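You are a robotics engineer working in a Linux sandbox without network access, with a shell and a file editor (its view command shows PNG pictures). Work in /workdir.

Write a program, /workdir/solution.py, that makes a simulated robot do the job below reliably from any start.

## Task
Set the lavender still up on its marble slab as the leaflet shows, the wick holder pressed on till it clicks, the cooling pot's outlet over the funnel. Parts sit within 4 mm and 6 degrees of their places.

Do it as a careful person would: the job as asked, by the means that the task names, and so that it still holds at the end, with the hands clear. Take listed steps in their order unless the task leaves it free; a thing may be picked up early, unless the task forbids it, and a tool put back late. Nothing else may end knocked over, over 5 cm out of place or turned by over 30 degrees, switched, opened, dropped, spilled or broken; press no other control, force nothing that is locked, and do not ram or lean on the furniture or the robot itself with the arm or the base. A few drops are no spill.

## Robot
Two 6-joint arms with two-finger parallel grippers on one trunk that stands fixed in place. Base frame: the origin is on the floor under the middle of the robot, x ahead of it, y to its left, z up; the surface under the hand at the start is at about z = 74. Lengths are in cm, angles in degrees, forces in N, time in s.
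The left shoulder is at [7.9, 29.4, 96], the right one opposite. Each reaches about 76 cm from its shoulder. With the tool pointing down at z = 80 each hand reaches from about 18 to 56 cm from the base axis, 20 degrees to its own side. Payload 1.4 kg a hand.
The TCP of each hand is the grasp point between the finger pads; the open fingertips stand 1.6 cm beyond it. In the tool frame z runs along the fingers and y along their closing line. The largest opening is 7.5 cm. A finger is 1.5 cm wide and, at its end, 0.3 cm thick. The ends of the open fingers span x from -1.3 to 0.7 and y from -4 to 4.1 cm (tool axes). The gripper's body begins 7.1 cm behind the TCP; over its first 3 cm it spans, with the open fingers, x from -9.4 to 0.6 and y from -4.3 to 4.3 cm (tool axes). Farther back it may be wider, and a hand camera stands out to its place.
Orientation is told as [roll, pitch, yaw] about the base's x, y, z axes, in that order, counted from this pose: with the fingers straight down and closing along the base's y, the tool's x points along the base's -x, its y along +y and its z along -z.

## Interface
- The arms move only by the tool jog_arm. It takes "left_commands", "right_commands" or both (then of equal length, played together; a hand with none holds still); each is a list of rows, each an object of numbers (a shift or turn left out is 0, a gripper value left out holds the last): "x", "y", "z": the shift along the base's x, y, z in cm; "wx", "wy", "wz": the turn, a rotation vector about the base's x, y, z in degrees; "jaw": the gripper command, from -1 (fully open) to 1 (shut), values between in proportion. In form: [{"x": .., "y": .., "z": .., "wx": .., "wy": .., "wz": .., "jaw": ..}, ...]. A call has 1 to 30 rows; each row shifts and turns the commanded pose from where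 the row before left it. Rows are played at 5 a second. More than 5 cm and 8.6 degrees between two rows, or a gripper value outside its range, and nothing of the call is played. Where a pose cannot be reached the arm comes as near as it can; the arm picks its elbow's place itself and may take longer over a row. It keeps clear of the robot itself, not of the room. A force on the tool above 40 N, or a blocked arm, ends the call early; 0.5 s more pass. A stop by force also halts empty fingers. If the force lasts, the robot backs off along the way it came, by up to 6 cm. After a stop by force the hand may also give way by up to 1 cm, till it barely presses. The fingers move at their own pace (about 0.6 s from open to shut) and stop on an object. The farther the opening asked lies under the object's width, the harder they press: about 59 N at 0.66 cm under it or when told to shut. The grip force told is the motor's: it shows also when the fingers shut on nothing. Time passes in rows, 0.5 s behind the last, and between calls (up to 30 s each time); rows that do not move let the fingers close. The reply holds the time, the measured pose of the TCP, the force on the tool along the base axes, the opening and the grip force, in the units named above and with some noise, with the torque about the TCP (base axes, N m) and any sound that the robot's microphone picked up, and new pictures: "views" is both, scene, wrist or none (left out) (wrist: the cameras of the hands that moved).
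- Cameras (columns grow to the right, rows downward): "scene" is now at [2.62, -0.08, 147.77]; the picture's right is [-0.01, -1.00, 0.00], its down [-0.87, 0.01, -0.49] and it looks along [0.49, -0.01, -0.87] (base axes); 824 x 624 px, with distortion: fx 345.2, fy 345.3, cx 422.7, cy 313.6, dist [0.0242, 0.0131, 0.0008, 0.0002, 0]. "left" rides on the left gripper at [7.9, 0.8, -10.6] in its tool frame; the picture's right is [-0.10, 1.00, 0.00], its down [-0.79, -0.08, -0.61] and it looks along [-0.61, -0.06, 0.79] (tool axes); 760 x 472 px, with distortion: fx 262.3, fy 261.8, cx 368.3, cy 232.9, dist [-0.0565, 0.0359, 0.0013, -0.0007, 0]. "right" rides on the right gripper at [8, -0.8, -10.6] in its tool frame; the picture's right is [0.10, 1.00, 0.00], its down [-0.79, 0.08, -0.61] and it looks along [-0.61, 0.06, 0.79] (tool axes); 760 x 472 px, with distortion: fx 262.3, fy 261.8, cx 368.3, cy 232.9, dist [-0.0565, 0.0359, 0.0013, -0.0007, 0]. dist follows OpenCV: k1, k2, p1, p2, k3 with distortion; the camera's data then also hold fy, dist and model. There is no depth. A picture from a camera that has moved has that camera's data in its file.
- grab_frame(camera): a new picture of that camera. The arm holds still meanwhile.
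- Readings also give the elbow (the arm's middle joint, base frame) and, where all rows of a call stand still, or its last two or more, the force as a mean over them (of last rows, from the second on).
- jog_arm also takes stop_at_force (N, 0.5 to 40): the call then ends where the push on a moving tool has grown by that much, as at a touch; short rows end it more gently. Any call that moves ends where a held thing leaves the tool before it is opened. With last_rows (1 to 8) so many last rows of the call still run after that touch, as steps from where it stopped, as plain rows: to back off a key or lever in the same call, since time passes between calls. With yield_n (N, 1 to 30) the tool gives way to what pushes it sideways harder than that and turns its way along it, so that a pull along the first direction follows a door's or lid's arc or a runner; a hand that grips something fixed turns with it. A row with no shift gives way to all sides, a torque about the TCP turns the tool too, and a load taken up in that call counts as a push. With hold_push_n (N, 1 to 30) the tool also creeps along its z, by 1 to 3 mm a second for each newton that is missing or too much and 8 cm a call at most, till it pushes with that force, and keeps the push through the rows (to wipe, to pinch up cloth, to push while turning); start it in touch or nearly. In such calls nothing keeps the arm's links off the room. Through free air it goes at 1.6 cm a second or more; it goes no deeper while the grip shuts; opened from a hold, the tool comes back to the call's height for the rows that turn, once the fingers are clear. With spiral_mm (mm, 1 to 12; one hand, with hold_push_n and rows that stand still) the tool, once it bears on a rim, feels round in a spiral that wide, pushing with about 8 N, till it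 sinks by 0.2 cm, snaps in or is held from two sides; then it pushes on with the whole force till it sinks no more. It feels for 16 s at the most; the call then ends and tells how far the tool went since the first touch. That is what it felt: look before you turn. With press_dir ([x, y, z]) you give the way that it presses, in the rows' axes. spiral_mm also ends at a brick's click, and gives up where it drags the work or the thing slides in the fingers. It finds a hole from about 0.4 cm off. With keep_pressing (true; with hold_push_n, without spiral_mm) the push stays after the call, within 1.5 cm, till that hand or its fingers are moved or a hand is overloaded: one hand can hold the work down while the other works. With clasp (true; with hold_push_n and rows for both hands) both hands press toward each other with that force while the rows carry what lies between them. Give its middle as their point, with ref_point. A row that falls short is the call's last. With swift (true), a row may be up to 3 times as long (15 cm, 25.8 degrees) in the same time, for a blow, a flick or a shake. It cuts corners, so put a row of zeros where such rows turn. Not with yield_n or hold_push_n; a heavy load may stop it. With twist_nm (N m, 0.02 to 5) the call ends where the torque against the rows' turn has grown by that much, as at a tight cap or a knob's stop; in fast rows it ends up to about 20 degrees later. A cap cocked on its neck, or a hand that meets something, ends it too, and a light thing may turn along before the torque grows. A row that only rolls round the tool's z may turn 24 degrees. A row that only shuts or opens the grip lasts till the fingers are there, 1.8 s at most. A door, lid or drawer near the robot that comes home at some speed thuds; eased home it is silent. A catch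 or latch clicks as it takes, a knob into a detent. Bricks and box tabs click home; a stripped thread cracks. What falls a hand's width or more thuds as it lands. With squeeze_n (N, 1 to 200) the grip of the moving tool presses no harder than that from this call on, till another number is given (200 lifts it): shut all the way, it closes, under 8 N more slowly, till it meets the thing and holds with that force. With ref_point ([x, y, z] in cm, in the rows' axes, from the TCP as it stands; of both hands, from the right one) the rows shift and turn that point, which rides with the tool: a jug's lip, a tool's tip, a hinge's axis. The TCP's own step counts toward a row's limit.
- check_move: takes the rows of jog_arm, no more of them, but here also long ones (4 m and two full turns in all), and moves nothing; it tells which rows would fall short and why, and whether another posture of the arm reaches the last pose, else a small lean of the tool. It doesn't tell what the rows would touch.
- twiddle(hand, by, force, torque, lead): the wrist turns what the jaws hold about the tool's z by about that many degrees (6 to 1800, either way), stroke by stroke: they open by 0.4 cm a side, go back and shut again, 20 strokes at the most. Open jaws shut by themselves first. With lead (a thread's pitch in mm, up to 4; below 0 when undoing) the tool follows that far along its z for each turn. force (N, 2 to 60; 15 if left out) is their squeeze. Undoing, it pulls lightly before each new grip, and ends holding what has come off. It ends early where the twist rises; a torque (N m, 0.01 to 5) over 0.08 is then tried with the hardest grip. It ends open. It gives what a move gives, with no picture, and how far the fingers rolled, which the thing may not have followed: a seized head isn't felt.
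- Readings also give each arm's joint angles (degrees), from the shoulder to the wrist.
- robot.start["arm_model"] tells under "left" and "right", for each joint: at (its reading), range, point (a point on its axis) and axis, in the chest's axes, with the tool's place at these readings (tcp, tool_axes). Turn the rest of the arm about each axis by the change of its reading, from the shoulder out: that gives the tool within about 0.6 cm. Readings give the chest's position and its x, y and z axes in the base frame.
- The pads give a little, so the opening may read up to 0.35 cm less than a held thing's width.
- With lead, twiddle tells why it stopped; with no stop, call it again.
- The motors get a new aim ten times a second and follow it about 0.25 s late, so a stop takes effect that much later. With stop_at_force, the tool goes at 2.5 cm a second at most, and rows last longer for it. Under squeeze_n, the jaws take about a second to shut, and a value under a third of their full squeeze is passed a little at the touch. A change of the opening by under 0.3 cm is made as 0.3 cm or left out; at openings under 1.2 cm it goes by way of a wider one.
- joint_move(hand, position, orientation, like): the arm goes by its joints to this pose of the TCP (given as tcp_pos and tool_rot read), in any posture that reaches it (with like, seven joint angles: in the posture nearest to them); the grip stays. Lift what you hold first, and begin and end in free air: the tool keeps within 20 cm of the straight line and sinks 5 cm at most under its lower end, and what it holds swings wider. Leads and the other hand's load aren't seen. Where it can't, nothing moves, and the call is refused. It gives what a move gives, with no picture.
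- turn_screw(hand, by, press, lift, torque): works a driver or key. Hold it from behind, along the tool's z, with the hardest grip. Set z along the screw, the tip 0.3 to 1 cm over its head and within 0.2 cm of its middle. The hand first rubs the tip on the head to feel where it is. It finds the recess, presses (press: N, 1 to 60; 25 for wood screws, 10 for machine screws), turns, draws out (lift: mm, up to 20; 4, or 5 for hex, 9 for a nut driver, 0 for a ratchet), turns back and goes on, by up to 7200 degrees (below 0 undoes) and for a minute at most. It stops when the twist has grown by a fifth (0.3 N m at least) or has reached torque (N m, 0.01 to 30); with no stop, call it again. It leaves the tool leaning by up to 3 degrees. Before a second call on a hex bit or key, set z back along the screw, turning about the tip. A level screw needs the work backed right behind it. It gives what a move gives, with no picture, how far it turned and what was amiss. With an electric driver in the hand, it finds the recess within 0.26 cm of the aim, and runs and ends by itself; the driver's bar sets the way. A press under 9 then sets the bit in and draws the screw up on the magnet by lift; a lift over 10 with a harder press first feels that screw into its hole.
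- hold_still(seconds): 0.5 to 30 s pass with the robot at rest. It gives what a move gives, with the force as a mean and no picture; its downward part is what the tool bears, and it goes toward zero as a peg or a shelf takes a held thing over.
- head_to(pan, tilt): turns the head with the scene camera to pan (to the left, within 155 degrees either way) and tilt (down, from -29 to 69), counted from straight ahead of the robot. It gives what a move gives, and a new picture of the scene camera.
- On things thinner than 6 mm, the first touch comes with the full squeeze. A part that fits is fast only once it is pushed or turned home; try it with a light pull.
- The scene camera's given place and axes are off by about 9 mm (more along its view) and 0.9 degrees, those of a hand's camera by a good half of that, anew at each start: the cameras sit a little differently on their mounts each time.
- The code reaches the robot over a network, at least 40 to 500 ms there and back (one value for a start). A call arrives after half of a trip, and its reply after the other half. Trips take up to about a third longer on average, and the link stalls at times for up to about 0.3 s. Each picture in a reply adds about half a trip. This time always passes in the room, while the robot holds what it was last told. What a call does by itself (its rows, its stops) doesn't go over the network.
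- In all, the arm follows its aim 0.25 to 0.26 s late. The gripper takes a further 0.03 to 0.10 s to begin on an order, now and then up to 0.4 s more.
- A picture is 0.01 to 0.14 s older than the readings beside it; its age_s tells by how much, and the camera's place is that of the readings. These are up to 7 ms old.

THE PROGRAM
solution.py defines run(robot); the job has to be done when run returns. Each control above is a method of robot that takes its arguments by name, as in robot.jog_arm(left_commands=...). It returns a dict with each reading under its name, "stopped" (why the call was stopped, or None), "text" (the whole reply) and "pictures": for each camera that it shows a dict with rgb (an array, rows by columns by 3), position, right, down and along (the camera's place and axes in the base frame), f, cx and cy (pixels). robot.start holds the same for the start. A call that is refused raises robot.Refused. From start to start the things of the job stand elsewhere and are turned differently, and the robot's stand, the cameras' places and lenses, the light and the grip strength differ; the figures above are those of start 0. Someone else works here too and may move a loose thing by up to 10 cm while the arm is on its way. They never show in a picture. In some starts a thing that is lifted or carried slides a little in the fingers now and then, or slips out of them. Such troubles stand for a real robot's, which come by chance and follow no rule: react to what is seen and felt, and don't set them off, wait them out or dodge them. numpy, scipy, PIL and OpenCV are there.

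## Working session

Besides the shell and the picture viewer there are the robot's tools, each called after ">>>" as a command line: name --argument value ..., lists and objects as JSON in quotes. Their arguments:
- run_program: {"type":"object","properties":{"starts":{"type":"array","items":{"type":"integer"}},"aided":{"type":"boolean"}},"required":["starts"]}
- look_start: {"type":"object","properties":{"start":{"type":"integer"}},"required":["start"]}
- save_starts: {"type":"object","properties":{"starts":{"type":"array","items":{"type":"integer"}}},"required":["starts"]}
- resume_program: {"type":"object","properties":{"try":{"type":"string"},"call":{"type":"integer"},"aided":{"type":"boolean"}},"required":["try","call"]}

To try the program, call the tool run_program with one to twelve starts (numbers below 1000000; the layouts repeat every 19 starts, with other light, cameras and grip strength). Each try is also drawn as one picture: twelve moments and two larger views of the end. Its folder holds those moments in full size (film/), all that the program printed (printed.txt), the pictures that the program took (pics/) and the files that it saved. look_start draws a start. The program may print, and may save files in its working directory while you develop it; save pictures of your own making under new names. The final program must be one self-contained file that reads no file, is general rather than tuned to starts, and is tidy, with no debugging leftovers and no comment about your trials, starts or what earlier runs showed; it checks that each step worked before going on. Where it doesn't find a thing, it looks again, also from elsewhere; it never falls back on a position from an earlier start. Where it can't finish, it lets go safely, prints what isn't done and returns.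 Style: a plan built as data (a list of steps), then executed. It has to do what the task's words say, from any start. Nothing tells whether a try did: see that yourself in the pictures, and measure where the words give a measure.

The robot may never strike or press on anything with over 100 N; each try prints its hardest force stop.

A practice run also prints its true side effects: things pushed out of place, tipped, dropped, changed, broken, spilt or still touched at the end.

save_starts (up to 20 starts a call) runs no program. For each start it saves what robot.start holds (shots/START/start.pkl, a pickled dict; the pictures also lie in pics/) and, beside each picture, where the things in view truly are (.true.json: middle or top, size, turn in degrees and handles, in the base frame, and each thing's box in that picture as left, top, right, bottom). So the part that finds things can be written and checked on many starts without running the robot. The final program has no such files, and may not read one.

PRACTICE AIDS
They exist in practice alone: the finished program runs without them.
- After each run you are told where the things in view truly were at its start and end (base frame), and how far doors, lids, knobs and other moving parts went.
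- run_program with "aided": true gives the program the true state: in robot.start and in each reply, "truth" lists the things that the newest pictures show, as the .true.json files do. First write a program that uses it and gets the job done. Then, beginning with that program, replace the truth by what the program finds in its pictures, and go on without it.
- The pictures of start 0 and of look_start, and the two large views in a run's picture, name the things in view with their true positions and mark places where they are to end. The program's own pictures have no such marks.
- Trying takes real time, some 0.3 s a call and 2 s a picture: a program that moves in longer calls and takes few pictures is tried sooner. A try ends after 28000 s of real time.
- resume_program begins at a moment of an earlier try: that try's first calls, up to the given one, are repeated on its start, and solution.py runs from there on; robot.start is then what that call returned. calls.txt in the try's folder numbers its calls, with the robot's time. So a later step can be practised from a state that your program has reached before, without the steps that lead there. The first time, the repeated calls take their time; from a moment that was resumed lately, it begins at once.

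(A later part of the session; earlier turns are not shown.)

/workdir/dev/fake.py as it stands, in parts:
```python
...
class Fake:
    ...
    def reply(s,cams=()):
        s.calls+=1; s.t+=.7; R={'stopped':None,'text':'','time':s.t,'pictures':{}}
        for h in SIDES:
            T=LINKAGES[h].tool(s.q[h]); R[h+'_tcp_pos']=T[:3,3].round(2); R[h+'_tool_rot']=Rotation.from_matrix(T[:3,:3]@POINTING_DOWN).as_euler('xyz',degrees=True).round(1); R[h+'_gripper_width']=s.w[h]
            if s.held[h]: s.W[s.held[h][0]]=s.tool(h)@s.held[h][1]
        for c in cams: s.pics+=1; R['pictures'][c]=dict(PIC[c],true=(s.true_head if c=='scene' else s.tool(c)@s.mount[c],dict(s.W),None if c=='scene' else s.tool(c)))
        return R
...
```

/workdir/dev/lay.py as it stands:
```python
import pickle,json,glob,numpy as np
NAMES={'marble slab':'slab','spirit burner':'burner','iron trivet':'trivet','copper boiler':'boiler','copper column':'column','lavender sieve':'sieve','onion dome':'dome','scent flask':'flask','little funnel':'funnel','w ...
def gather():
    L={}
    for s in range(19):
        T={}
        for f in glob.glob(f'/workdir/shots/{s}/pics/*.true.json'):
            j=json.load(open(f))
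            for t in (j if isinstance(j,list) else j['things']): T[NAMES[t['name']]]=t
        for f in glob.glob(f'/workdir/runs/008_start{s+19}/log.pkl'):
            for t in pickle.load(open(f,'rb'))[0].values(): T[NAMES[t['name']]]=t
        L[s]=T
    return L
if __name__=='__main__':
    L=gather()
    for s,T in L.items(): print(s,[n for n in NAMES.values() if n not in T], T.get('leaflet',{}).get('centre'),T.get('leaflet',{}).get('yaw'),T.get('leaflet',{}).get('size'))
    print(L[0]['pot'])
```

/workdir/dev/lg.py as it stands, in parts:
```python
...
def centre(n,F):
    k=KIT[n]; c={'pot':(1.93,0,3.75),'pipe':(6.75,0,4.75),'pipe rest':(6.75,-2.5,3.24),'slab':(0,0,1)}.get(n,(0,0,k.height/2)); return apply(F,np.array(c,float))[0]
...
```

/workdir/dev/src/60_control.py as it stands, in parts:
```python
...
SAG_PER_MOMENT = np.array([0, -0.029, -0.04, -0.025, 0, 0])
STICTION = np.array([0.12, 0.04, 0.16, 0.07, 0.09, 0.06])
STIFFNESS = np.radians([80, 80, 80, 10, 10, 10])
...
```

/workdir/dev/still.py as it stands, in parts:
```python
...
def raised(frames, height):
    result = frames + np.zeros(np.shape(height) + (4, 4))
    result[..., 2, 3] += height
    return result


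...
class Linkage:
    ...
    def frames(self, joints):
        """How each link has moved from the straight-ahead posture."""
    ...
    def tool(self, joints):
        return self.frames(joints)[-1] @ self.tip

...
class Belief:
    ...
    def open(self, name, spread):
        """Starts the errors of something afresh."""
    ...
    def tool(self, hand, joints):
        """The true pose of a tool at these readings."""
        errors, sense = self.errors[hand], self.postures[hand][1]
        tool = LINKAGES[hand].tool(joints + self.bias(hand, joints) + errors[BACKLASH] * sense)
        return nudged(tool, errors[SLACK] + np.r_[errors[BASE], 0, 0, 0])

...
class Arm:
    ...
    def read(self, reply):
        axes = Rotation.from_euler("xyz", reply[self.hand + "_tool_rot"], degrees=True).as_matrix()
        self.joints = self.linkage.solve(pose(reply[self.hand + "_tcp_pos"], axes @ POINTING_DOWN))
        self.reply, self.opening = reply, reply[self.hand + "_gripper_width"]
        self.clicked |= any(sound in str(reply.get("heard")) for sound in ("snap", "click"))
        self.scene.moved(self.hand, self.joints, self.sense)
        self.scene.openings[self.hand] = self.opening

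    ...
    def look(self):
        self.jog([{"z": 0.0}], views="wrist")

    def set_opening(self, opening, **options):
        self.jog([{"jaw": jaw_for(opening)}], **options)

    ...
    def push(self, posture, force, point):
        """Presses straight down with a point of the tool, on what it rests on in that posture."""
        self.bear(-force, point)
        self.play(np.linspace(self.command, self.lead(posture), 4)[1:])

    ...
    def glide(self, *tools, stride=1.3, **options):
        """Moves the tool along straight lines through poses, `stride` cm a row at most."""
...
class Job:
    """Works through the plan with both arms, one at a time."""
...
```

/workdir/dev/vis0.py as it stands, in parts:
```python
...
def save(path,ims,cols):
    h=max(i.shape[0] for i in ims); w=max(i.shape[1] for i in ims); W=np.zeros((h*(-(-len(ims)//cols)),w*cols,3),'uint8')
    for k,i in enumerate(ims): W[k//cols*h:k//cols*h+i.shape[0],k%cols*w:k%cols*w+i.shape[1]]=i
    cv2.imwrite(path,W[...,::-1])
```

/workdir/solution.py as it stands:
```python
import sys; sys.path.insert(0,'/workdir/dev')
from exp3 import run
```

```bash
cd /workdir/dev; export OMP_NUM_THREADS=1 OPENBLAS_NUM_THREADS=1; sed -n 70,82p /workdir/runs/020_start2/calls.txt | cut -c1-200; cat kitfit.py | head -20; cat > exp4.py <<'E'
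import pickle, numpy as np, still as S
from lay import NAMES
np.set_printoptions(precision=2,suppress=True,linewidth=200)
def load(run):
    f=open(f'/workdir/runs/{run}/log.pkl','rb'); E=[]
    while True:
        try: E.append(pickle.load(f))
        except Exception: return E
def restore(robot,run,n):
    E=load(run); job=S.Job(robot); sc=pickle.loads([e for e in E if e[0]=='see' and e[1]<=n][-1][5]); job.scene=sc
    job.transfer=[e for e in E if e[0]=='plan' and e[1]<=n][-1][3]
    for h,a in job.arms.items():
        a.scene=sc; d=[e[3] for e in E if e[0]=='follow' and e[1]<=n and e[3]['h']==h][-1]
        a.command,a.sense,a.lag,a.load=d['cmd'],d['sense'],d['lag'],d['load']; a.read(robot.start)
    return job,job.arms[job.transfer.hand]
def tell(arm,tag):
    arm.look(); T={NAMES[t['name']]:t for t in arm.reply['truth'] if t['name'] in NAMES}
    print(tag,'tool',arm.linkage.tool(arm.joints)[:3,3],'w',arm.opening,*[(n,T[n]['centre'],T[n]['yaw'],T[n]['tilt']) for n in('funnel','flask') if n in T])
MODE=open('/workdir/dev/mode').read().split()
def run(robot):
    job,arm=restore(robot,MODE[0],int(MODE[1])); tell(arm,'start'); sc=job.scene
    if MODE[2]=='open':
        arm.set_opening(4.2); tell(arm,'ajar'); arm.set_opening(5.6); tell(arm,'open')
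        arm.glide(S.raised(arm.tool,4)); tell(arm,'up')
    if MODE[2]=='push':
        q=arm.joints
        for f in(1,2,3,4,6,8,11):
            arm.push(q,f,sc.frames['funnel'][:3,3]); tell(arm,f'push {f}')
        arm.push(arm.joints,0,arm.load_point); tell(arm,'ease'); arm.set_opening(5.6); tell(arm,'open')
E
echo "020_start2 77 open" > mode; printf "import sys; sys.path.insert(0,'/workdir/dev')\nfrom exp4 import run\n" > ../solution.py; diff <(cat src/*.py) still.py | head -5
```

```text
70 193.8 s jog_arm
71 196.7 s jog_arm
72 199.1 s jog_arm
73 200.5 s jog_arm
74 202.6 s jog_arm
75 204.3 s jog_arm
76 205.7 s jog_arm
77 206.8 s jog_arm
78 209.7 s jog_arm
79 212.5 s jog_arm
80 214.9 s jog_arm
81 216.4 s jog_arm
82 218.0 s jog_arm
import os,re,sys,pickle,numpy as np,cv2
import still as S
from still import *
from lay import NAMES
from vis0 import save
np.set_printoptions(precision=2,suppress=True,linewidth=170)
TOK=re.compile(r'\b([rza])(\d+\.\d+)')
class Spec:
    def __init__(s,name,text):
        s.name=name; s.text=text; s.keys=list(dict.fromkeys(m.group(0) for m in TOK.finditer(text))); s.x0=np.array([float(k[1:]) for k in s.keys]); s.x=s.x0.copy()
        s.code=compile(TOK.sub(lambda m:f'X[{s.keys.index(m.group(0))}]',text),'k','eval'); s.update()
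    def shapes(s,x): return eval(s.code,dict(vars(S),X=x))
    def update(s): s.part=Part("",s.shapes(s.x)); s.pert=[s.shapes(s.x+1e-6*e) for e in np.eye(len(s.x))]
    def out(s): return s.name+': '+TOK.sub(lambda m:m.group(1)+'%.3f'%s.x[s.keys.index(m.group(0))],s.text)
def load(path): return {l.split(':')[0]:Spec(l.split(':')[0],l.split(':',1)[1].strip()) for l in open(path) if l.strip()}
def truth_frame(n,t):
    c=np.array(t['centre']); yaw=t['yaw']; z=t['foot_top_z'][0]
    if n=='pot': c=c-1.93*about(UP,yaw)[:,0]
    if n=='pipe': c=c-6.75*about(UP,yaw)[:,0]
    if n=='pipe rest': c=c-6.75*about(UP,yaw)[:,0]+2.5*about(UP,yaw)[:,1]
```

>>> resume_program --try "020_start2" --call 77 --aided true

```text
start 2: the program ran to its end; ended at 217 s after 7 calls; force stops 0; side effects: none; picture: runs/021_start2/film.png
truly, at the start (base frame, cm): marble slab middle [47.8, 9.4, 75.0], turned -90.0 degrees; spirit burner middle [61.4, 30.6, 75.6], turned -160.0 degrees; iron trivet middle [33.6, 18.0, 76.9], turned -35.0 degrees; copper boiler middle [49.5, 38.5, 77.7], turned -85.0 degrees; copper column middle [36.3, 32.3, 76.8], turned -143.0 degrees; lavender sieve middle [46.3, 59.2, 77.0], turned -136.0 degrees; onion dome middle [60.9, 53.7, 77.3], turned -89.0 degrees; scent flask middle [50.0, -12.5, 76.5], turned 1.0 degrees; little funnel middle [73.3, -14.8, 75.4], turned -150.0 degrees; walnut pedestal middle [44.2, -43.0, 77.5], turned -159.0 degrees; cooling pot middle [42.6, -24.2, 77.7], turned 37.0 degrees; cooling coil middle [55.5, -38.8, 79.2], turned -177.0 degrees; swan neck pipe middle [63.2, -20.1, 79.4], turned -93.0 degrees; still thermometer middle [40.9, -12.0, 75.1], turned 159.0 degrees; wick holder middle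 [34.0, 48.7, 74.9], turned 105.0 degrees; pipe holder middle [60.7, -19.9, 77.2], turned -93.0 degrees
truly, at the end (base frame, cm): marble slab middle [47.8, 9.4, 75.0], turned -90.0 degrees; spirit burner middle [61.4, 30.6, 75.6], turned -160.0 degrees; iron trivet middle [33.6, 18.0, 76.9], turned -35.0 degrees; copper boiler middle [49.5, 38.5, 77.7], turned -85.0 degrees; copper column middle [36.3, 32.3, 76.8], turned -143.0 degrees; lavender sieve middle [46.3, 59.2, 77.0], turned -136.0 degrees; onion dome middle [60.9, 53.7, 77.3], turned -89.0 degrees; scent flask middle [47.9, -2.0, 77.9], turned 15.0 degrees; little funnel middle [47.9, -2.0, 80.6], turned -104.0 degrees; walnut pedestal middle [44.2, -43.0, 77.5], turned -159.0 degrees; cooling pot middle [42.6, -24.2, 77.7], turned 37.0 degrees; cooling coil middle [55.5, -38.8, 79.2], turned -177.0 degrees; swan neck pipe middle [63.2, -20.1, 79.4], turned -93.0 degrees; still thermometer middle [40.9, -12.0, 75.1], turned 159.0 degrees; wick holder middle [34.0, 48.7, 74.9], turned 105.0 degrees; pipe holder middle [60.7, -19.9, 77.2], turned -93.0 degrees
start tool [47.84 -1.92 83.25] w 3.4 ('funnel', [48.0, -1.9, 81.5], -105.0, 0) ('flask', [47.9, -2.0, 77.9], 15.0, 1)
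ajar tool [47.67 -1.94 82.74] w 4.22 ('funnel', [47.9, -2.0, 80.6], -104.0, 0) ('flask', [47.9, -2.0, 77.9], 15.0, 0)
open tool [47.67 -1.97 82.71] w 5.61 ('funnel', [47.9, -2.0, 80.6], -104.0, 0) ('flask', [47.9, -2.0, 77.9], 15.0, 0)
up tool [47.64 -2.04 86.69] w 5.61 ('funnel', [47.9, -2.0, 80.6], -104.0, 0) ('flask', [47.9, -2.0, 77.9], 15.0, 0)
```

```bash
cd /workdir/dev; echo "020_start2 77 push" > mode
```

```text
(no output)
```

>>> resume_program --try "020_start2" --call 77 --aided true

```text
start 2: the program ran to its end; ended at 235 s after 19 calls; force stops 0; side effects: none; picture: runs/022_start2/film.png
truly, at the start (base frame, cm): marble slab middle [47.8, 9.4, 75.0], turned -90.0 degrees; spirit burner middle [61.4, 30.6, 75.6], turned -160.0 degrees; iron trivet middle [33.6, 18.0, 76.9], turned -35.0 degrees; copper boiler middle [49.5, 38.5, 77.7], turned -85.0 degrees; copper column middle [36.3, 32.3, 76.8], turned -143.0 degrees; lavender sieve middle [46.3, 59.2, 77.0], turned -136.0 degrees; onion dome middle [60.9, 53.7, 77.3], turned -89.0 degrees; scent flask middle [50.0, -12.5, 76.5], turned 1.0 degrees; little funnel middle [73.3, -14.8, 75.4], turned -150.0 degrees; walnut pedestal middle [44.2, -43.0, 77.5], turned -159.0 degrees; cooling pot middle [42.6, -24.2, 77.7], turned 37.0 degrees; cooling coil middle [55.5, -38.8, 79.2], turned -177.0 degrees; swan neck pipe middle [63.2, -20.1, 79.4], turned -93.0 degrees; still thermometer middle [40.9, -12.0, 75.1], turned 159.0 degrees; wick holder middle [34.0, 48.7, 74.9], turned 105.0 degrees; pipe holder middle [60.7, -19.9, 77.2], turned -93.0 degrees
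truly, at the end (base frame, cm): marble slab middle [47.8, 9.4, 75.0], turned -90.0 degrees; spirit burner middle [61.4, 30.6, 75.6], turned -160.0 degrees; iron trivet middle [33.6, 18.0, 76.9], turned -35.0 degrees; copper boiler middle [49.5, 38.5, 77.7], turned -85.0 degrees; copper column middle [36.3, 32.3, 76.8], turned -143.0 degrees; lavender sieve middle [46.3, 59.2, 77.0], turned -136.0 degrees; onion dome middle [60.9, 53.7, 77.3], turned -89.0 degrees; scent flask middle [47.9, -2.0, 77.9], turned 14.0 degrees; little funnel middle [47.9, -1.9, 80.6], turned -102.0 degrees; cooling pot middle [42.6, -24.2, 77.7], turned 37.0 degrees; swan neck pipe middle [63.2, -20.1, 79.4], turned -93.0 degrees; still thermometer middle [40.9, -12.0, 75.1], turned 159.0 degrees; wick holder middle [34.0, 48.7, 74.9], turned 105.0 degrees; pipe holder middle [60.7, -19.9, 77.2], turned -93.0 degrees; leaflet middle [82.5, 16.9, 87.3], turned -105.0 degrees
start tool [47.84 -1.92 83.25] w 3.4 ('funnel', [48.0, -1.9, 81.5], -105.0, 0) ('flask', [47.9, -2.0, 77.9], 15.0, 1)
push 1 tool [47.82 -1.97 83.24] w 3.4 ('funnel', [48.0, -1.9, 81.5], -105.0, 0) ('flask', [47.9, -2.0, 77.9], 15.0, 0)
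push 2 tool [47.8  -1.98 83.22] w 3.4 ('funnel', [48.0, -1.9, 81.5], -105.0, 0) ('flask', [47.9, -2.0, 77.9], 15.0, 0)
push 3 tool [47.79 -1.99 83.21] w 3.4 ('funnel', [48.0, -1.9, 81.5], -105.0, 0) ('flask', [47.9, -2.0, 77.9], 15.0, 0)
push 4 tool [47.78 -2.   83.18] w 3.4 ('funnel', [48.0, -1.9, 81.5], -105.0, 0) ('flask', [47.9, -2.0, 77.9], 15.0, 0)
push 6 tool [47.75 -2.01 83.14] w 3.4 ('funnel', [48.0, -2.0, 81.5], -105.0, 1) ('flask', [47.9, -2.0, 77.9], 15.0, 0)
push 8 tool [47.72 -2.03 83.09] w 3.4 ('funnel', [48.0, -2.0, 81.5], -105.0, 2) ('flask', [47.9, -2.0, 77.9], 15.0, 0)
push 11 tool [47.57 -2.12 82.97] w 3.4 ('funnel', [47.9, -2.0, 81.5], -106.0, 3) ('flask', [47.9, -2.0, 77.9], 14.0, 0)
ease tool [47.75 -2.06 83.19] w 3.4 ('funnel', [48.0, -2.0, 81.5], -105.0, 3) ('flask', [47.9, -2.0, 77.9], 15.0, 0)
open tool [47.57 -2.19 82.99] w 5.61 ('funnel', [47.9, -1.9, 80.6], -102.0, 0) ('flask', [47.9, -2.0, 77.9], 14.0, 0)
```

```bash
cd /workdir/dev; export OMP_NUM_THREADS=1 OPENBLAS_NUM_THREADS=1; cat > t33.py <<'E'
from lg import *
for run in sys.argv[1:]:
    E=load(run); calls={e[1]:e for e in E if e[0]=='call'}; out=[]
    for e in E:
        if e[0]=='see' and e[2]=='funnel' and 'lower' in e[10]:
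            T=e[9]; F=e[8]
            if 'funnel' in T and 'flask' in T:
                d=np.array(T['funnel']['centre'])-T['flask']['centre']
                if np.hypot(*d[:2])<1.5 and d[2]<4.3 and T['flask']['centre'][2]<78.2: print(run,e[1],calls[e[1]][5]['time'],d,T['funnel']['tilt'],T['flask']['tilt'],'est',np.round(centre('funnel',F['funnel'])-centre('flask',F['flask']),2),calls[e[1]][9].split('/')[-1])
E
python t33.py 013_start0 013_start1 013_start3 013_start5 014_start0 014_start3 014_start5 019_start2 019_start3 019_start5 019_start10 020_start1 020_start3 020_start5 020_start2 2>&1 | cut -c1-150
```

```text
013_start0 172 406.6 [0.  0.1 2.7] 0 0 est [0.02 0.03 2.77] glide
013_start1 152 383.7 [0.2 0.1 3.5] 12 0 est [0.2  0.   3.38] glide
013_start5 345 708.3 [-0.4  0.1  3.8] 5 0 est [0.22 0.04 3.38] glide
013_start5 364 747.1 [-0.8  0.   3.9] 2 0 est [-0.26 -0.05  3.64] glide
013_start5 371 758.5 [-0.7  0.2  4. ] 2 1 est [-0.05  0.06  3.69] glide
013_start5 379 771.2 [0.  0.6 3.9] 3 0 est [0.62 0.39 3.69] glide
013_start5 384 780.3 [-0.1  0.   3.6] 1 0 est [ 0.39 -0.23  3.31] glide
Traceback (most recent call last):
  File "/workdir/dev/t33.py", line 3, in <module>
    E=load(run); calls={e[1]:e for e in E if e[0]=='call'}; out=[]
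  File "/workdir/dev/lg.py", line 4, in load
    f=open(glob.glob(f'/workdir/runs/{run}/log.pkl')[0],'rb'); E=[]
           ~~~~~~~~~~~~~~~~~~~~~~~~~~~~~~~~~~~~~~~~~^^^
IndexError: list index out of range
```

```bash
cd /workdir/dev; export OMP_NUM_THREADS=1 OPENBLAS_NUM_THREADS=1; python t33.py 019_start2 019_start3 019_start5 019_start10 020_start1 020_start3 020_start5 020_start2 2>&1 | cut -c1-150 | awk '{k=$1; c[k]++; if(c[k]<=9) print}'
```

```text
019_start2 170 442.1 [0.2 0.2 3.5] 2 8 est [0.48 0.54 3.72] glide
019_start3 165 438.5 [-0.4  0.   4.3] 1 0 est [-0.21  0.16  4.3 ] glide
019_start3 168 445.4 [-0.1 -0.1  2.8] 1 2 est [0.11 0.17 2.86] glide
019_start5 198 465.3 [0.7 0.5 4. ] 8 0 est [0.71 0.45 3.98] glide
019_start5 204 475.9 [0.3 0.3 3.5] 1 8 est [0.57 0.45 3.74] glide
019_start10 180 388.0 [0.  0.  2.8] 1 0 est [ 0.05 -0.01  2.81] glide
020_start1 53 134.4 [0.  0.  2.7] 0 0 est [-0.    0.05  2.77] look
020_start1 111 270.2 [-0.1  0.1  2.7] 0 0 est [-0.13  0.06  2.82] look
020_start1 137 327.9 [ 0.  -0.2  3.8] 2 0 est [ 0.08 -0.08  3.84] look
020_start1 146 342.7 [-0.1 -0.1  3.6] 2 1 est [-0.13  0.03  3.71] look
020_start1 162 369.4 [-0.1 -0.1  3.6] 2 1 est [-0.01  0.12  3.69] look
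020_start1 166 382.2 [ 0.  -0.2  3.6] 2 0 est [27.14 31.12  1.83] glide
020_start1 177 398.0 [-0.1  0.1  2.8] 4 0 est [26.09 32.55  0.82] look
020_start1 179 402.7 [-0.1  0.   2.8] 6 0 est [27.42 32.68  0.72] glide
020_start1 186 412.8 [-0.5  0.   2.7] 9 9 est [26.22 32.56  0.98] look
020_start3 67 240.8 [-0.2  0.1  4.2] 0 0 est [-0.28  0.1   4.29] glide
020_start3 75 255.0 [ 0.2 -0.1  3.6] 2 3 est [ 0.45 -0.19  3.78] look
020_start5 89 214.9 [0.1 0.1 3.6] 2 1 est [0.18 0.08 3.71] look
020_start5 99 229.6 [0.2 0.2 3.6] 3 2 est [0.29 0.1  3.78] look
020_start5 104 245.1 [0.1 0.5 2.8] 12 8 est [-13.45   7.55   1.64] glide
020_start5 111 253.8 [0.  0.1 2.9] 11 0 est [-14.97   6.02   1.49] look
020_start5 113 258.1 [0.4 1.1 2.7] 25 22 est [-14.01   8.07   1.65] glide
020_start5 120 266.9 [0.1 0.4 2.9] 18 2 est [-15.05   5.68   1.46] look
020_start5 122 271.8 [0.4 1.4 2.5] 36 29 est [-13.88   8.02   1.36] glide
020_start5 129 280.7 [0.  0.4 3. ] 22 3 est [-14.93   5.59   1.48] look
020_start5 138 294.4 [0.1 0.6 2.9] 27 6 est [-14.65   5.66   1.5 ] look
020_start2 77 206.8 [0.1 0.1 3.6] 0 1 est [0.08 0.02 3.65] look
020_start2 86 224.0 [0.2 0.  3.5] 1 2 est [ 0.21 -0.01  3.68] look
020_start2 90 237.4 [-0.1  0.   2.8] 2 0 est [-12.25  -2.11   0.89] glide
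020_start2 97 248.3 [-0.1  0.   2.8] 1 0 est [-13.67  -2.43   0.86] look
020_start2 99 253.2 [0.6 0.1 2.7] 13 12 est [-12.09  -2.29   0.62] glide
020_start2 106 264.7 [0.2 0.2 3. ] 17 0 est [-14.25  -2.59  -1.1 ] look
020_start2 108 269.7 [0.2 0.3 2.8] 11 7 est [-13.45  -2.31  -0.93] glide
020_start2 116 282.0 [0.4 0.3 2.7] 9 9 est [-12.68  -2.55  -1.07] look
020_start2 118 287.3 [1.  0.2 2.8] 27 16 est [-11.72  -2.29  -1.19] glide
```

```bash
cd /workdir/dev; cat >> exp4.py <<'E'
    if MODE[2]=='loose':
        arm.glide(S.raised(arm.tool,0.7)); tell(arm,'lifted')
        for f in(60,22,12,7,4,2,1):
            arm.jog([{'jaw':1.0},{},{},{}],squeeze_n=f); tell(arm,f'squeeze {f} {arm.reply[arm.hand+"_grasp_force"]}')
        arm.glide(S.raised(arm.tool,-1.7),stride=.5); tell(arm,'down')
        arm.glide(S.raised(arm.tool,2)); tell(arm,'up')
E
sed -i "s/T\[n\]\['yaw'\],T\[n\]\['tilt'\]/T[n]['yaw'],T[n]['tilt'],T[n]['size']/" exp4.py; echo "020_start2 77 loose" > mode
```

```text
(no output)
```

>>> resume_program --try "020_start2" --call 77 --aided true

```text
start 2: the program ran to its end; ended at 239 s after 21 calls; force stops 0; side effects: hs funnel is still touched; picture: runs/023_start2/film.png
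truly, at the start (base frame, cm): marble slab middle [47.8, 9.4, 75.0], turned -90.0 degrees; spirit burner middle [61.4, 30.6, 75.6], turned -160.0 degrees; iron trivet middle [33.6, 18.0, 76.9], turned -35.0 degrees; copper boiler middle [49.5, 38.5, 77.7], turned -85.0 degrees; copper column middle [36.3, 32.3, 76.8], turned -143.0 degrees; lavender sieve middle [46.3, 59.2, 77.0], turned -136.0 degrees; onion dome middle [60.9, 53.7, 77.3], turned -89.0 degrees; scent flask middle [50.0, -12.5, 76.5], turned 1.0 degrees; little funnel middle [73.3, -14.8, 75.4], turned -150.0 degrees; walnut pedestal middle [44.2, -43.0, 77.5], turned -159.0 degrees; cooling pot middle [42.6, -24.2, 77.7], turned 37.0 degrees; cooling coil middle [55.5, -38.8, 79.2], turned -177.0 degrees; swan neck pipe middle [63.2, -20.1, 79.4], turned -93.0 degrees; still thermometer middle [40.9, -12.0, 75.1], turned 159.0 degrees; wick holder middle [34.0, 48.7, 74.9], turned 105.0 degrees; pipe holder middle [60.7, -19.9, 77.2], turned -93.0 degrees
truly, at the end (base frame, cm): marble slab middle [47.8, 9.4, 75.0], turned -90.0 degrees; spirit burner middle [61.4, 30.6, 75.6], turned -160.0 degrees; iron trivet middle [33.6, 18.0, 76.9], turned -35.0 degrees; copper boiler middle [49.5, 38.5, 77.7], turned -85.0 degrees; copper column middle [36.3, 32.3, 76.8], turned -143.0 degrees; lavender sieve middle [46.3, 59.2, 77.0], turned -136.0 degrees; onion dome middle [60.9, 53.7, 77.3], turned -89.0 degrees; scent flask middle [47.8, -2.0, 77.9], turned 13.0 degrees; little funnel middle [48.2, -1.9, 83.3], turned -107.0 degrees; cooling pot middle [42.6, -24.2, 77.7], turned 37.0 degrees; swan neck pipe middle [63.2, -20.1, 79.4], turned -93.0 degrees; still thermometer middle [40.9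, -12.0, 75.1], turned 159.0 degrees; wick holder middle [34.0, 48.7, 74.9], turned 105.0 degrees; pipe holder middle [60.7, -19.9, 77.2], turned -93.0 degrees; leaflet middle [82.5, 16.9, 87.3], turned -105.0 degrees
start tool [47.84 -1.92 83.25] w 3.4 ('funnel', [48.0, -1.9, 81.5], -105.0, 0, [3.6, 3.4, 2.9]) ('flask', [47.9, -2.0, 77.9], 15.0, 1, [4.2, 4.2, 5.0])
lifted tool [47.61 -2.15 83.69] w 3.4 ('funnel', [47.7, -2.1, 81.7], -105.0, 0, [3.6, 3.4, 2.9]) ('flask', [47.7, -2.1, 78.1], 15.0, 3, [4.2, 4.2, 5.0])
squeeze 60 57.8 tool [47.66 -2.16 83.76] w 3.37 ('funnel', [47.7, -2.1, 81.8], -105.0, 0, [3.6, 3.4, 2.9]) ('flask', [47.7, -2.1, 78.2], 15.0, 2, [4.2, 4.2, 5.0])
squeeze 22 25.9 tool [47.7  -2.13 83.96] w 3.4 ('funnel', [47.8, -2.1, 82.0], -105.0, 0, [3.6, 3.4, 2.9]) ('flask', [47.7, -2.1, 78.3], 15.0, 1, [4.2, 4.2, 5.0])
squeeze 12 13.1 tool [47.73 -2.13 84.02] w 3.43 ('funnel', [47.8, -2.1, 82.0], -105.0, 0, [3.6, 3.4, 2.9]) ('flask', [47.7, -2.1, 78.4], 15.0, 1, [4.2, 4.2, 5.0])
squeeze 7 7.2 tool [47.72 -2.13 84.06] w 3.43 ('funnel', [47.8, -2.1, 82.1], -105.0, 0, [3.6, 3.4, 2.9]) ('flask', [47.7, -2.1, 78.5], 15.0, 1, [4.2, 4.2, 5.0])
squeeze 4 6.9 tool [47.76 -2.13 84.11] w 3.43 ('funnel', [47.8, -2.1, 82.1], -105.0, 0, [3.6, 3.4, 2.9]) ('flask', [47.8, -2.1, 78.5], 15.0, 1, [4.2, 4.2, 5.0])
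squeeze 2 6.6 tool [47.76 -2.15 84.16] w 3.43 ('funnel', [47.8, -2.1, 82.2], -105.0, 0, [3.6, 3.4, 2.9]) ('flask', [47.8, -2.1, 78.6], 15.0, 1, [4.2, 4.2, 5.0])
squeeze 1 5.7 tool [47.75 -2.17 84.22] w 3.43 ('funnel', [47.8, -2.1, 82.2], -105.0, 0, [3.6, 3.4, 2.9]) ('flask', [47.8, -2.2, 78.6], 15.0, 1, [4.2, 4.2, 5.0])
down tool [48.16 -1.89 83.24] w 3.43 ('funnel', [48.4, -1.8, 81.6], -107.0, 5, [3.6, 3.4, 2.9]) ('flask', [48.1, -1.9, 78.1], 13.0, 7, [4.2, 4.2, 5.0])
up tool [48.07 -1.92 85.24] w 3.43 ('funnel', [48.2, -1.9, 83.3], -107.0, 4, [3.6, 3.4, 2.9]) ('flask', [47.8, -2.0, 77.9], 13.0, 0, [4.2, 4.2, 5.0])
```

```bash
cd /workdir/dev; python - <<'E'
s=open('exp4.py').read()
s=s.replace("    job,arm=restore(robot,MODE[0],int(MODE[1]))","    C={224.0:('020_start2',86),214.9:('020_start5',89),229.6:('020_start5',99),255.0:('020_start3',75),327.9:('020_start1',137),342.7:('020_start1',146),206.8:('020_start2',77)}; k=min(C,key=lambda t:abs(t-robot.start['time'])); print(C[k],robot.start['time'])\n    job,arm=restore(robot,*C[k])").replace(",T[n]['size']","")
open('exp4.py','w').write(s)
E
echo "x 0 open" > mode
```

```text
(no output)
```

>>> resume_program --try "020_start5" --call 89 --aided true

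```text
start 5: the program ran to its end; ended at 223 s after 7 calls; force stops 0; side effects: none; picture: runs/024_start5/film.png
truly, at the start (base frame, cm): marble slab middle [48.9, -14.4, 75.0], turned 69.0 degrees; spirit burner middle [27.2, 2.1, 75.6], turned -141.0 degrees; iron trivet middle [29.6, -22.3, 76.9], turned -100.0 degrees; copper boiler middle [50.6, 10.0, 77.7], turned -168.0 degrees; copper column middle [35.0, 34.0, 76.8], turned -120.0 degrees; lavender sieve middle [29.6, 12.7, 77.0], turned -4.0 degrees; onion dome middle [67.3, 25.5, 77.3], turned -70.0 degrees; scent flask middle [56.8, -64.6, 76.5], turned 40.0 degrees; little funnel middle [33.0, -31.5, 75.4], turned -66.0 degrees; walnut pedestal middle [31.1, -46.8, 77.5], turned -163.0 degrees; cooling pot middle [41.7, -48.5, 77.7], turned -99.0 degrees; cooling coil middle [76.6, -46.0, 79.2], turned 150.0 degrees; swan neck pipe middle [58.5, -48.0, 79.4], turned -90.0 degrees; still thermometer middle [32.9, -58.5, 75.1], turned 150.0 degrees; wick holder middle [30.1, 21.5, 74.9], turned -138.0 degrees; pipe holder middle [56.0, -48.0, 77.2], turned -90.0 degrees
truly, at the end (base frame, cm): marble slab middle [48.9, -14.4, 75.0], turned 69.0 degrees; spirit burner middle [27.2, 2.1, 75.6], turned -141.0 degrees; iron trivet middle [29.6, -22.3, 76.9], turned -100.0 degrees; copper boiler middle [50.6, 10.0, 77.7], turned -168.0 degrees; copper column middle [35.0, 34.0, 76.8], turned -120.0 degrees; lavender sieve middle [29.6, 12.7, 77.0], turned -4.0 degrees; onion dome middle [67.3, 25.5, 77.3], turned -70.0 degrees; scent flask middle [52.9, -3.7, 77.9], turned 103.0 degrees; little funnel middle [52.9, -3.8, 80.6], turned -22.0 degrees; walnut pedestal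 middle [31.1, -46.8, 77.5], turned -163.0 degrees; cooling pot middle [41.7, -48.5, 77.7], turned -99.0 degrees; cooling coil middle [76.6, -46.0, 79.2], turned 150.0 degrees; swan neck pipe middle [58.5, -48.0, 79.4], turned -90.0 degrees; still thermometer middle [32.9, -58.5, 75.1], turned 150.0 degrees; wick holder middle [30.1, 21.5, 74.9], turned -138.0 degrees; leaflet middle [76.3, -6.4, 87.3], turned -84.0 degrees
('020_start5', 89) 214.9
start tool [52.95 -3.75 82.94] w 3.52 ('funnel', [53.0, -3.6, 81.5], -22.0, 2) ('flask', [53.0, -3.7, 77.9], 103.0, 1)
ajar tool [52.8  -3.84 82.46] w 4.22 ('funnel', [52.9, -3.8, 80.6], -22.0, 0) ('flask', [52.9, -3.7, 77.9], 103.0, 0)
open tool [52.81 -3.88 82.43] w 5.62 ('funnel', [52.9, -3.8, 80.6], -22.0, 0) ('flask', [52.9, -3.7, 77.9], 103.0, 0)
up tool [52.79 -3.94 86.42] w 5.62 ('funnel', [52.9, -3.8, 80.6], -22.0, 0) ('flask', [52.9, -3.7, 77.9], 103.0, 0)
```

>>> resume_program --try "020_start3" --call 75 --aided true

```text
start 3: the program ran to its end; ended at 266 s after 7 calls; force stops 0; side effects: none; picture: runs/025_start3/film.png
truly, at the start (base frame, cm): marble slab middle [47.2, 3.2, 75.0], turned 5.0 degrees; spirit burner middle [62.1, 17.9, 75.6], turned 169.0 degrees; iron trivet middle [37.4, 17.8, 76.9], turned 90.0 degrees; copper boiler middle [51.7, 19.3, 77.7], turned -109.0 degrees; copper column middle [35.8, 30.6, 76.8], turned 55.0 degrees; lavender sieve middle [46.2, 47.9, 77.0], turned -63.0 degrees; onion dome middle [63.0, 31.7, 77.3], turned -84.0 degrees; scent flask middle [54.6, -17.0, 76.5], turned -62.0 degrees; little funnel middle [48.7, -52.3, 75.4], turned -66.0 degrees; walnut pedestal middle [37.8, -25.3, 77.5], turned -84.0 degrees; cooling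 pot middle [49.2, -32.7, 77.7], turned -94.0 degrees; cooling coil middle [38.7, -40.5, 79.2], turned -3.0 degrees; swan neck pipe middle [66.7, -40.7, 79.4], turned -104.0 degrees; still thermometer middle [60.4, -24.2, 75.1], turned -75.0 degrees; wick holder middle [47.7, 33.7, 74.9], turned -63.0 degrees
truly, at the end (base frame, cm): marble slab middle [47.2, 3.2, 75.0], turned 5.0 degrees; spirit burner middle [62.1, 17.9, 75.6], turned 169.0 degrees; iron trivet middle [37.4, 17.8, 76.9], turned 90.0 degrees; copper boiler middle [51.7, 19.3, 77.7], turned -109.0 degrees; copper column middle [35.8, 30.6, 76.8], turned 55.0 degrees; lavender sieve middle [46.2, 47.9, 77.0], turned -63.0 degrees; onion dome middle [63.0, 31.7, 77.3], turned -84.0 degrees; scent flask middle [58.6, 4.2, 77.9], turned -15.0 degrees; little funnel middle [58.6, 4.2, 80.6], turned 39.0 degrees; walnut pedestal middle [37.8, -25.3, 77.5], turned -84.0 degrees; cooling pot middle [49.2, -32.7, 77.7], turned -94.0 degrees; cooling coil middle [38.7, -40.5, 79.2], turned -3.0 degrees; swan neck pipe middle [66.7, -40.7, 79.4], turned -104.0 degrees; still thermometer middle [60.4, -24.2, 75.1], turned -75.0 degrees; leaflet middle [81.5, 1.5, 87.3], turned -87.0 degrees
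('020_start3', 75) 255.0
start tool [58.53  3.2  84.04] w 3.42 ('funnel', [58.9, 4.1, 81.6], 41.0, 2) ('flask', [58.7, 4.2, 78.0], -15.0, 3)
ajar tool [57.84  3.57 83.05] w 4.22 ('funnel', [58.6, 4.2, 80.6], 39.0, 0) ('flask', [58.6, 4.2, 77.9], -15.0, 0)
open tool [57.79  3.6  82.97] w 5.63 ('funnel', [58.6, 4.2, 80.6], 39.0, 0) ('flask', [58.6, 4.2, 77.9], -15.0, 0)
up tool [57.87  3.59 87.1 ] w 5.63 ('funnel', [58.6, 4.2, 80.6], 39.0, 0) ('flask', [58.6, 4.2, 77.9], -15.0, 0)
```

>>> resume_program --try "020_start1" --call 137 --aided true

```text
start 1: the program crashed; ended at 334 s after 5 calls; force stops 0; side effects: hs funnel is still touched; picture: runs/026_start1/film.png
truly, at the start (base frame, cm): marble slab middle [43.8, -0.4, 75.0], turned -162.0 degrees; spirit burner middle [53.5, 33.5, 75.6], turned 15.0 degrees; iron trivet middle [33.1, 21.4, 76.9], turned 118.0 degrees; copper boiler middle [47.2, 22.1, 77.7], turned -84.0 degrees; copper column middle [45.0, 47.6, 76.8], turned 82.0 degrees; lavender sieve middle [44.0, 37.1, 77.0], turned -63.0 degrees; onion dome middle [66.6, 27.6, 77.3], turned 28.0 degrees; scent flask middle [44.5, -19.9, 76.5], turned -41.0 degrees; little funnel middle [55.4, -15.8, 75.4], turned -117.0 degrees; walnut pedestal middle [44.9, -35.1, 77.5], turned 31.0 degrees; cooling pot middle [32.3, -41.9, 77.7], turned 27.0 degrees; cooling coil middle [33.3, -20.9, 79.2], turned -58.0 degrees; swan neck pipe middle [60.8, -40.4, 79.4], turned -103.0 degrees; still thermometer middle [58.6, -22.8, 75.1], turned -125.0 degrees; wick holder middle [27.7, 39.4, 74.9], turned 93.0 degrees; pipe holder middle [58.3, -39.8, 77.2], turned -103.0 degrees
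truly, at the end (base frame, cm): marble slab middle [43.8, -0.4, 75.0], turned -162.0 degrees; iron trivet middle [33.1, 21.4, 76.9], turned 118.0 degrees; lavender sieve middle [44.0, 37.1, 77.0], turned -63.0 degrees; onion dome middle [66.6, 27.6, 77.3], turned 28.0 degrees; scent flask middle [33.0, -4.0, 77.9], turned -44.0 degrees; little funnel middle [33.0, -4.2, 81.7], turned 0.0 degrees; walnut pedestal middle [44.9, -35.1, 77.5], turned 31.0 degrees; cooling pot middle [32.3, -41.9, 77.7], turned 27.0 degrees; cooling coil middle [28.5, -15.7, 79.2], turned -60.0 degrees; swan neck pipe middle [60.8, -40.4, 79.4], turned -103.0 degrees; still thermometer middle [58.6, -22.8, 75.1], turned -125.0 degrees; wick holder middle [27.7, 39.4, 74.9], turned 93.0 degrees; pipe holder middle [58.3, -39.8, 77.2], turned -103.0 degrees; leaflet middle [77.8, -2.7, 87.3], turned -101.0 degrees
('020_start1', 137) 327.9
start tool [ 25.07 -48.18 100.5 ] w 5.56 ('funnel', [33.0, -4.2, 81.7], 0.0, 2) ('flask', [33.0, -4.0, 77.9], -45.0, 0)
ajar tool [ 25.08 -48.17 100.52] w 4.37 ('funnel', [33.0, -4.2, 81.7], 0.0, 3) ('flask', [33.0, -4.0, 77.9], -44.0, 0)
open tool [ 25.14 -48.14 100.53] w 5.56 ('funnel', [33.0, -4.2, 81.7], 0.0, 3) ('flask', [33.0, -4.0, 77.9], -44.0, 0)
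Traceback (most recent call last):
  File "/workdir/dev/exp4.py", line 25, in run
    arm.glide(S.raised(arm.tool,4)); tell(arm,'up')
    ~~~~~~~~~^^^^^^^^^^^^^^^^^^^^^^
  File "/workdir/dev/still.py", line 1410, in glide
    motion = motion_between(start, self.linkage.tool(self.posture(tool)))
                                                     ~~~~~~~~~~~~^^^^^^
  File "/workdir/dev/still.py", line 1403, in posture
    raise Trouble(f"out of the {self.hand} arm's reach")
still.Trouble: out of the right arm's reach
```

```bash
cd /workdir/dev; export OMP_NUM_THREADS=1 OPENBLAS_NUM_THREADS=1; diff <(cat src_v3/60_control.py) src/60_control.py; sed -n '/def lower/,/def press/p' src_v3/80_job.py; cat > t34.py <<'E'
from lg import *
rows=[]
for run in sys.argv[1:]:
    E=load(run); prev={}
    for e in E:
        if e[0]=='follow':
            d=e[3]; h=d['h']; st=d['stack']; p=prev.get(h); prev[h]=d
            if p is None or 'trim' not in st or 'sink' in st: continue
            for j in range(6):
                w=(d['goal']-d['q0'])[j]
                if abs(w)>.04:
                    rev=np.sign(w)!=np.sign(p['sense'][j]); pm=abs((p['goal']-p['q0'])[j])>.04
                    rows.append((sys.argv.index(run),j,np.sign(w),rev,pm,abs(w),(d['goal']-d['q'])[j]*np.sign(w),(p['goal']-p['q'])[j]*np.sign(w),'trim' in p['stack'],(abs(d['goal']-d['q0'])>.04)[2],(abs(d['goal']-d['q0'])>.04).sum()))
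R=np.array(rows,float); np.save('/tmp/R.npy',R)
for j in range(6):
    print('joint',j,'STICTION',STICTION[j])
    for sg in(1,-1):
      o=''
      for rev in(0,1):
        for pm in(0,1):
            k=(R[:,1]==j)&(R[:,2]==sg)&(R[:,3]==rev)&(R[:,4]==pm)
            if k.sum()>4: o+=f' | rev{rev} pm{pm} n{k.sum():3} short {R[k,6].mean():5.2f}±{R[k,6].std():.2f}'+(f' c{np.corrcoef(R[k,6],R[k,7])[0,1]:.2f}' if pm else '')
      print('  ',sg,o)
for r in range(1,len(sys.argv)):
    k=(R[:,0]==r); print(sys.argv[r],[f'{R[k&(R[:,1]==j),6].mean():.2f}±{R[k&(R[:,1]==j),6].std():.2f}' for j in range(6)])
k=R[:,1]==1
for el in(0,1): kk=k&(R[:,9]==el); print('shoulder, elbow moving',el,kk.sum(),R[kk,6].mean().round(2),R[kk,6].std().round(2))
E
python t34.py 020_start1 020_start2 020_start3 020_start5 2>&1 | cut -c1-200
```

```text
9c9
< STICTION = np.array([0.12, 0.17, 0.22, 0.11, 0.14, 0.11])
---
> STICTION = np.array([0.12, 0.04, 0.16, 0.07, 0.09, 0.06])
66a67,69
> 
>     def look(self):
>         self.jog([{"z": 0.0}], views="wrist")
    def lower(self, arm, landing):
        """Lines the held part up just above its seat and lowers it; tells whether it went in."""
        step = landing.step
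        arm.glide(landing.tool(step.approach - 0.7), landing.tool(step.depth + 0.6), look=True)
        arm.bear(arm.load, arm.load_point)
        self.watch(arm)
        landing.trim(step.depth + 0.35, 0.11, 4)
        for lift in np.arange(step.depth - 0.9, 0.8, -2.0):
            arm.glide(landing.tool(lift), stride=0.5)
            if landing.height > lift + 0.5:
                return False
            landing.trim(lift, 0.15, 2)
        arm.glide(landing.tool(0), stride=0.5, look=True)
        self.watch(arm)
        if step.clicks:
            return self.press(arm, landing)
        if landing.height > 0.15:
            arm.glide(landing.tool(-0.2), stride=0.5)
        return landing.height < np.clip(0.45 * step.depth, 0.28, 0.6)

    def press(self, arm, landing):
/workdir/dev/t34.py:25: RuntimeWarning: Mean of empty slice.
  k=(R[:,0]==r); print(sys.argv[r],[f'{R[k&(R[:,1]==j),6].mean():.2f}±{R[k&(R[:,1]==j),6].std():.2f}' for j in range(6)])
numpy/_core/_methods.py:144: RuntimeWarning: invalid value encountered in scalar divide
  ret = ret.dtype.type(ret / rcount)
numpy/_core/_methods.py:222: RuntimeWarning: Degrees of freedom <= 0 for slice
  ret = _var(a, axis=axis, dtype=dtype, out=out, ddof=ddof,
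numpy/_core/_methods.py:180: RuntimeWarning: invalid value encountered in divide
  arrmean = um.true_divide(arrmean, div, out=arrmean,
numpy/_core/_methods.py:214: RuntimeWarning: invalid value encountered in scalar divide
  ret = ret.dtype.type(ret / rcount)
joint 0 STICTION 0.12
   1  | rev0 pm1 n 18 short  0.87±0.75 c0.92
   -1  | rev0 pm1 n 15 short  0.54±0.25 c0.49
joint 1 STICTION 0.04
   1  | rev0 pm0 n 16 short -1.51±0.73 | rev0 pm1 n277 short  0.82±1.71 c0.98 | rev1 pm1 n 10 short -0.92±0.97 c0.80
   -1  | rev0 pm1 n 11 short  0.22±0.11 c-0.42 | rev1 pm1 n 35 short  0.41±0.63 c0.76
joint 2 STICTION 0.16
   1  | rev0 pm0 n 38 short  1.95±1.57 | rev0 pm1 n179 short  1.51±1.16 c0.88 | rev1 pm1 n 11 short  0.16±0.76 c0.34
   -1  | rev1 pm1 n  6 short -0.13±0.29 c0.59
joint 3 STICTION 0.07
   1  | rev0 pm0 n  5 short  2.47±1.38 | rev0 pm1 n 65 short  2.62±1.23 c0.94 | rev1 pm0 n 14 short  2.36±1.71 | rev1 pm1 n 29 short  2.09±1.37 c0.88
   -1  | rev0 pm1 n 54 short  0.12±0.52 c0.33
joint 4 STICTION 0.09
   1  | rev0 pm0 n 23 short  2.30±1.36 | rev0 pm1 n 57 short  1.95±1.22 c0.86 | rev1 pm1 n 14 short  0.79±1.68 c0.99
   -1  | rev0 pm0 n 12 short  1.31±1.24 | rev0 pm1 n 49 short  1.90±1.19 c0.94 | rev1 pm1 n 17 short -0.50±2.41 c0.99
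joint 5 STICTION 0.06
   1  | rev0 pm1 n 35 short  0.11±0.25 c0.59 | rev1 pm0 n 11 short -0.12±0.82 | rev1 pm1 n 26 short  0.25±0.37 c0.78
   -1  | rev0 pm0 n 32 short  3.45±3.29 | rev0 pm1 n110 short  3.58±3.23 c0.98 | rev1 pm0 n  9 short  0.03±0.88 | rev1 pm1 n 39 short -0.32±0.76 c0.74
020_start1 ['0.42±0.33', '1.77±1.32', '0.66±0.51', '1.49±1.19', '0.95±1.18', '-0.01±0.22']
020_start2 ['0.72±0.82', '0.33±1.84', '1.86±1.37', '1.83±1.79', '1.71±1.77', '2.76±3.31']
020_start3 ['nan±nan', '-0.22±0.23', '-0.11±0.46', '0.09±0.26', 'nan±nan', '0.06±0.10']
020_start5 ['0.59±0.13', '0.91±0.82', '0.99±0.67', '1.42±1.51', '1.28±0.89', '0.13±0.17']
shoulder, elbow moving 0 154 0.63 1.68
shoulder, elbow moving 1 198 0.57 1.61
```

```bash
cd /workdir/dev; export OMP_NUM_THREADS=1 OPENBLAS_NUM_THREADS=1; sed -i "s/or 'sink' in st: continue/or 'sink' in st or 'set_down' in st or abs(d['goal']-d['q']).max()>1.3: continue/" t34.py; echo 020; python t34.py 020_start1 020_start2 020_start3 020_start5 2>/dev/null | cut -c1-200; echo 019;  python t34.py 019_start10 019_start2 019_start3 019_start5 018_start2 018_start7 018_start12 2>/dev/null | cut -c1-200
```

```text
020
joint 0 STICTION 0.12
   1 
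   -1 
joint 1 STICTION 0.04
   1  | rev0 pm1 n 29 short -0.04±0.19 c0.60 | rev1 pm1 n  5 short  0.02±0.27 c0.71
   -1  | rev0 pm1 n  9 short  0.25±0.11 c0.29 | rev1 pm1 n 22 short  0.05±0.26 c-0.36
joint 2 STICTION 0.16
   1  | rev0 pm1 n 28 short  0.13±0.30 c0.10
   -1  | rev1 pm1 n  5 short -0.19±0.28 c0.51
joint 3 STICTION 0.07
   1 
   -1  | rev0 pm1 n 40 short  0.22±0.34 c0.10
joint 4 STICTION 0.09
   1  | rev1 pm1 n  6 short  0.07±0.08 c-0.02
   -1  | rev1 pm1 n  6 short  0.01±0.14 c-0.43
joint 5 STICTION 0.06
   1  | rev0 pm1 n 16 short  0.05±0.17 c0.28 | rev1 pm0 n  5 short  0.12±0.12 | rev1 pm1 n 14 short  0.08±0.15 c0.02
   -1  | rev0 pm1 n 24 short  0.04±0.17 c0.23 | rev1 pm1 n 20 short  0.06±0.15 c-0.09
020_start1 ['nan±nan', '0.04±0.15', '0.18±0.27', '0.25±0.38', '0.06±0.16', '-0.03±0.16']
020_start2 ['nan±nan', '0.09±0.18', '0.02±0.33', '0.06±0.38', '-0.00±0.13', '0.10±0.16']
020_start3 ['nan±nan', '-0.26±0.22', '-0.11±0.49', '0.11±0.27', 'nan±nan', '0.08±0.11']
020_start5 ['nan±nan', '0.12±0.22', '0.10±0.24', '0.31±0.26', '0.08±0.08', '0.05±0.14']
shoulder, elbow moving 0 34 0.11 0.24
shoulder, elbow moving 1 35 -0.02 0.2
019
```

```bash
cd /workdir/dev; export OMP_NUM_THREADS=1 OPENBLAS_NUM_THREADS=1; python t34.py 019_start10 019_start2 019_start3 019_start5 2>&1 | cut -c1-200; ls /workdir/runs/018_start2 /workdir/runs/019_start2
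```

```text
/workdir/dev/t34.py:25: RuntimeWarning: Mean of empty slice.
  k=(R[:,0]==r); print(sys.argv[r],[f'{R[k&(R[:,1]==j),6].mean():.2f}±{R[k&(R[:,1]==j),6].std():.2f}' for j in range(6)])
numpy/_core/_methods.py:144: RuntimeWarning: invalid value encountered in scalar divide
  ret = ret.dtype.type(ret / rcount)
numpy/_core/_methods.py:222: RuntimeWarning: Degrees of freedom <= 0 for slice
  ret = _var(a, axis=axis, dtype=dtype, out=out, ddof=ddof,
numpy/_core/_methods.py:180: RuntimeWarning: invalid value encountered in divide
  arrmean = um.true_divide(arrmean, div, out=arrmean,
numpy/_core/_methods.py:214: RuntimeWarning: invalid value encountered in scalar divide
  ret = ret.dtype.type(ret / rcount)
joint 0 STICTION 0.12
   1 
   -1 
joint 1 STICTION 0.04
   1  | rev0 pm0 n  5 short -0.02±0.16 | rev0 pm1 n 39 short  0.05±0.16 c0.64 | rev1 pm1 n 16 short -0.08±0.26 c0.43
   -1  | rev0 pm1 n  6 short  0.10±0.12 c-0.55 | rev1 pm1 n 26 short -0.02±0.23 c0.30
joint 2 STICTION 0.16
   1  | rev0 pm1 n 20 short  0.32±0.27 c0.42
   -1  | rev1 pm1 n  5 short  0.06±0.48 c0.18
joint 3 STICTION 0.07
   1  | rev1 pm1 n 15 short  0.09±0.28 c0.21
   -1  | rev0 pm1 n 21 short  0.00±0.23 c-0.02
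joint 4 STICTION 0.09
   1  | rev1 pm1 n  8 short  0.11±0.11 c0.25
   -1 
joint 5 STICTION 0.06
   1  | rev0 pm1 n 23 short  0.04±0.12 c0.33 | rev1 pm0 n  9 short  0.05±0.08 | rev1 pm1 n 25 short  0.03±0.14 c-0.09
   -1  | rev0 pm0 n  7 short  0.06±0.13 | rev0 pm1 n 30 short  0.12±0.22 c0.59 | rev1 pm0 n  7 short  0.08±0.14 | rev1 pm1 n 20 short  0.03±0.15 c0.14
019_start10 ['nan±nan', '-0.00±0.26', '0.23±0.53', '0.18±0.42', '0.01±0.11', '0.04±0.14']
019_start2 ['nan±nan', '-0.01±0.16', '0.12±0.09', '0.54±0.53', '0.02±0.22', '0.08±0.23']
019_start3 ['nan±nan', '-0.02±0.19', '0.30±0.25', '0.03±0.12', '0.09±0.10', '0.09±0.13']
019_start5 ['nan±nan', '0.08±0.17', '0.37±0.19', '0.05±0.35', '0.15±0.12', '0.04±0.13']
shoulder, elbow moving 0 64 -0.0 0.21
shoulder, elbow moving 1 29 0.03 0.2
/workdir/runs/018_start2:
calls.txt
film
film.png
pics
printed.txt
solution.py

/workdir/runs/019_start2:
calls.txt
film
film.png
log.pkl
pics
printed.txt
solution.py
```

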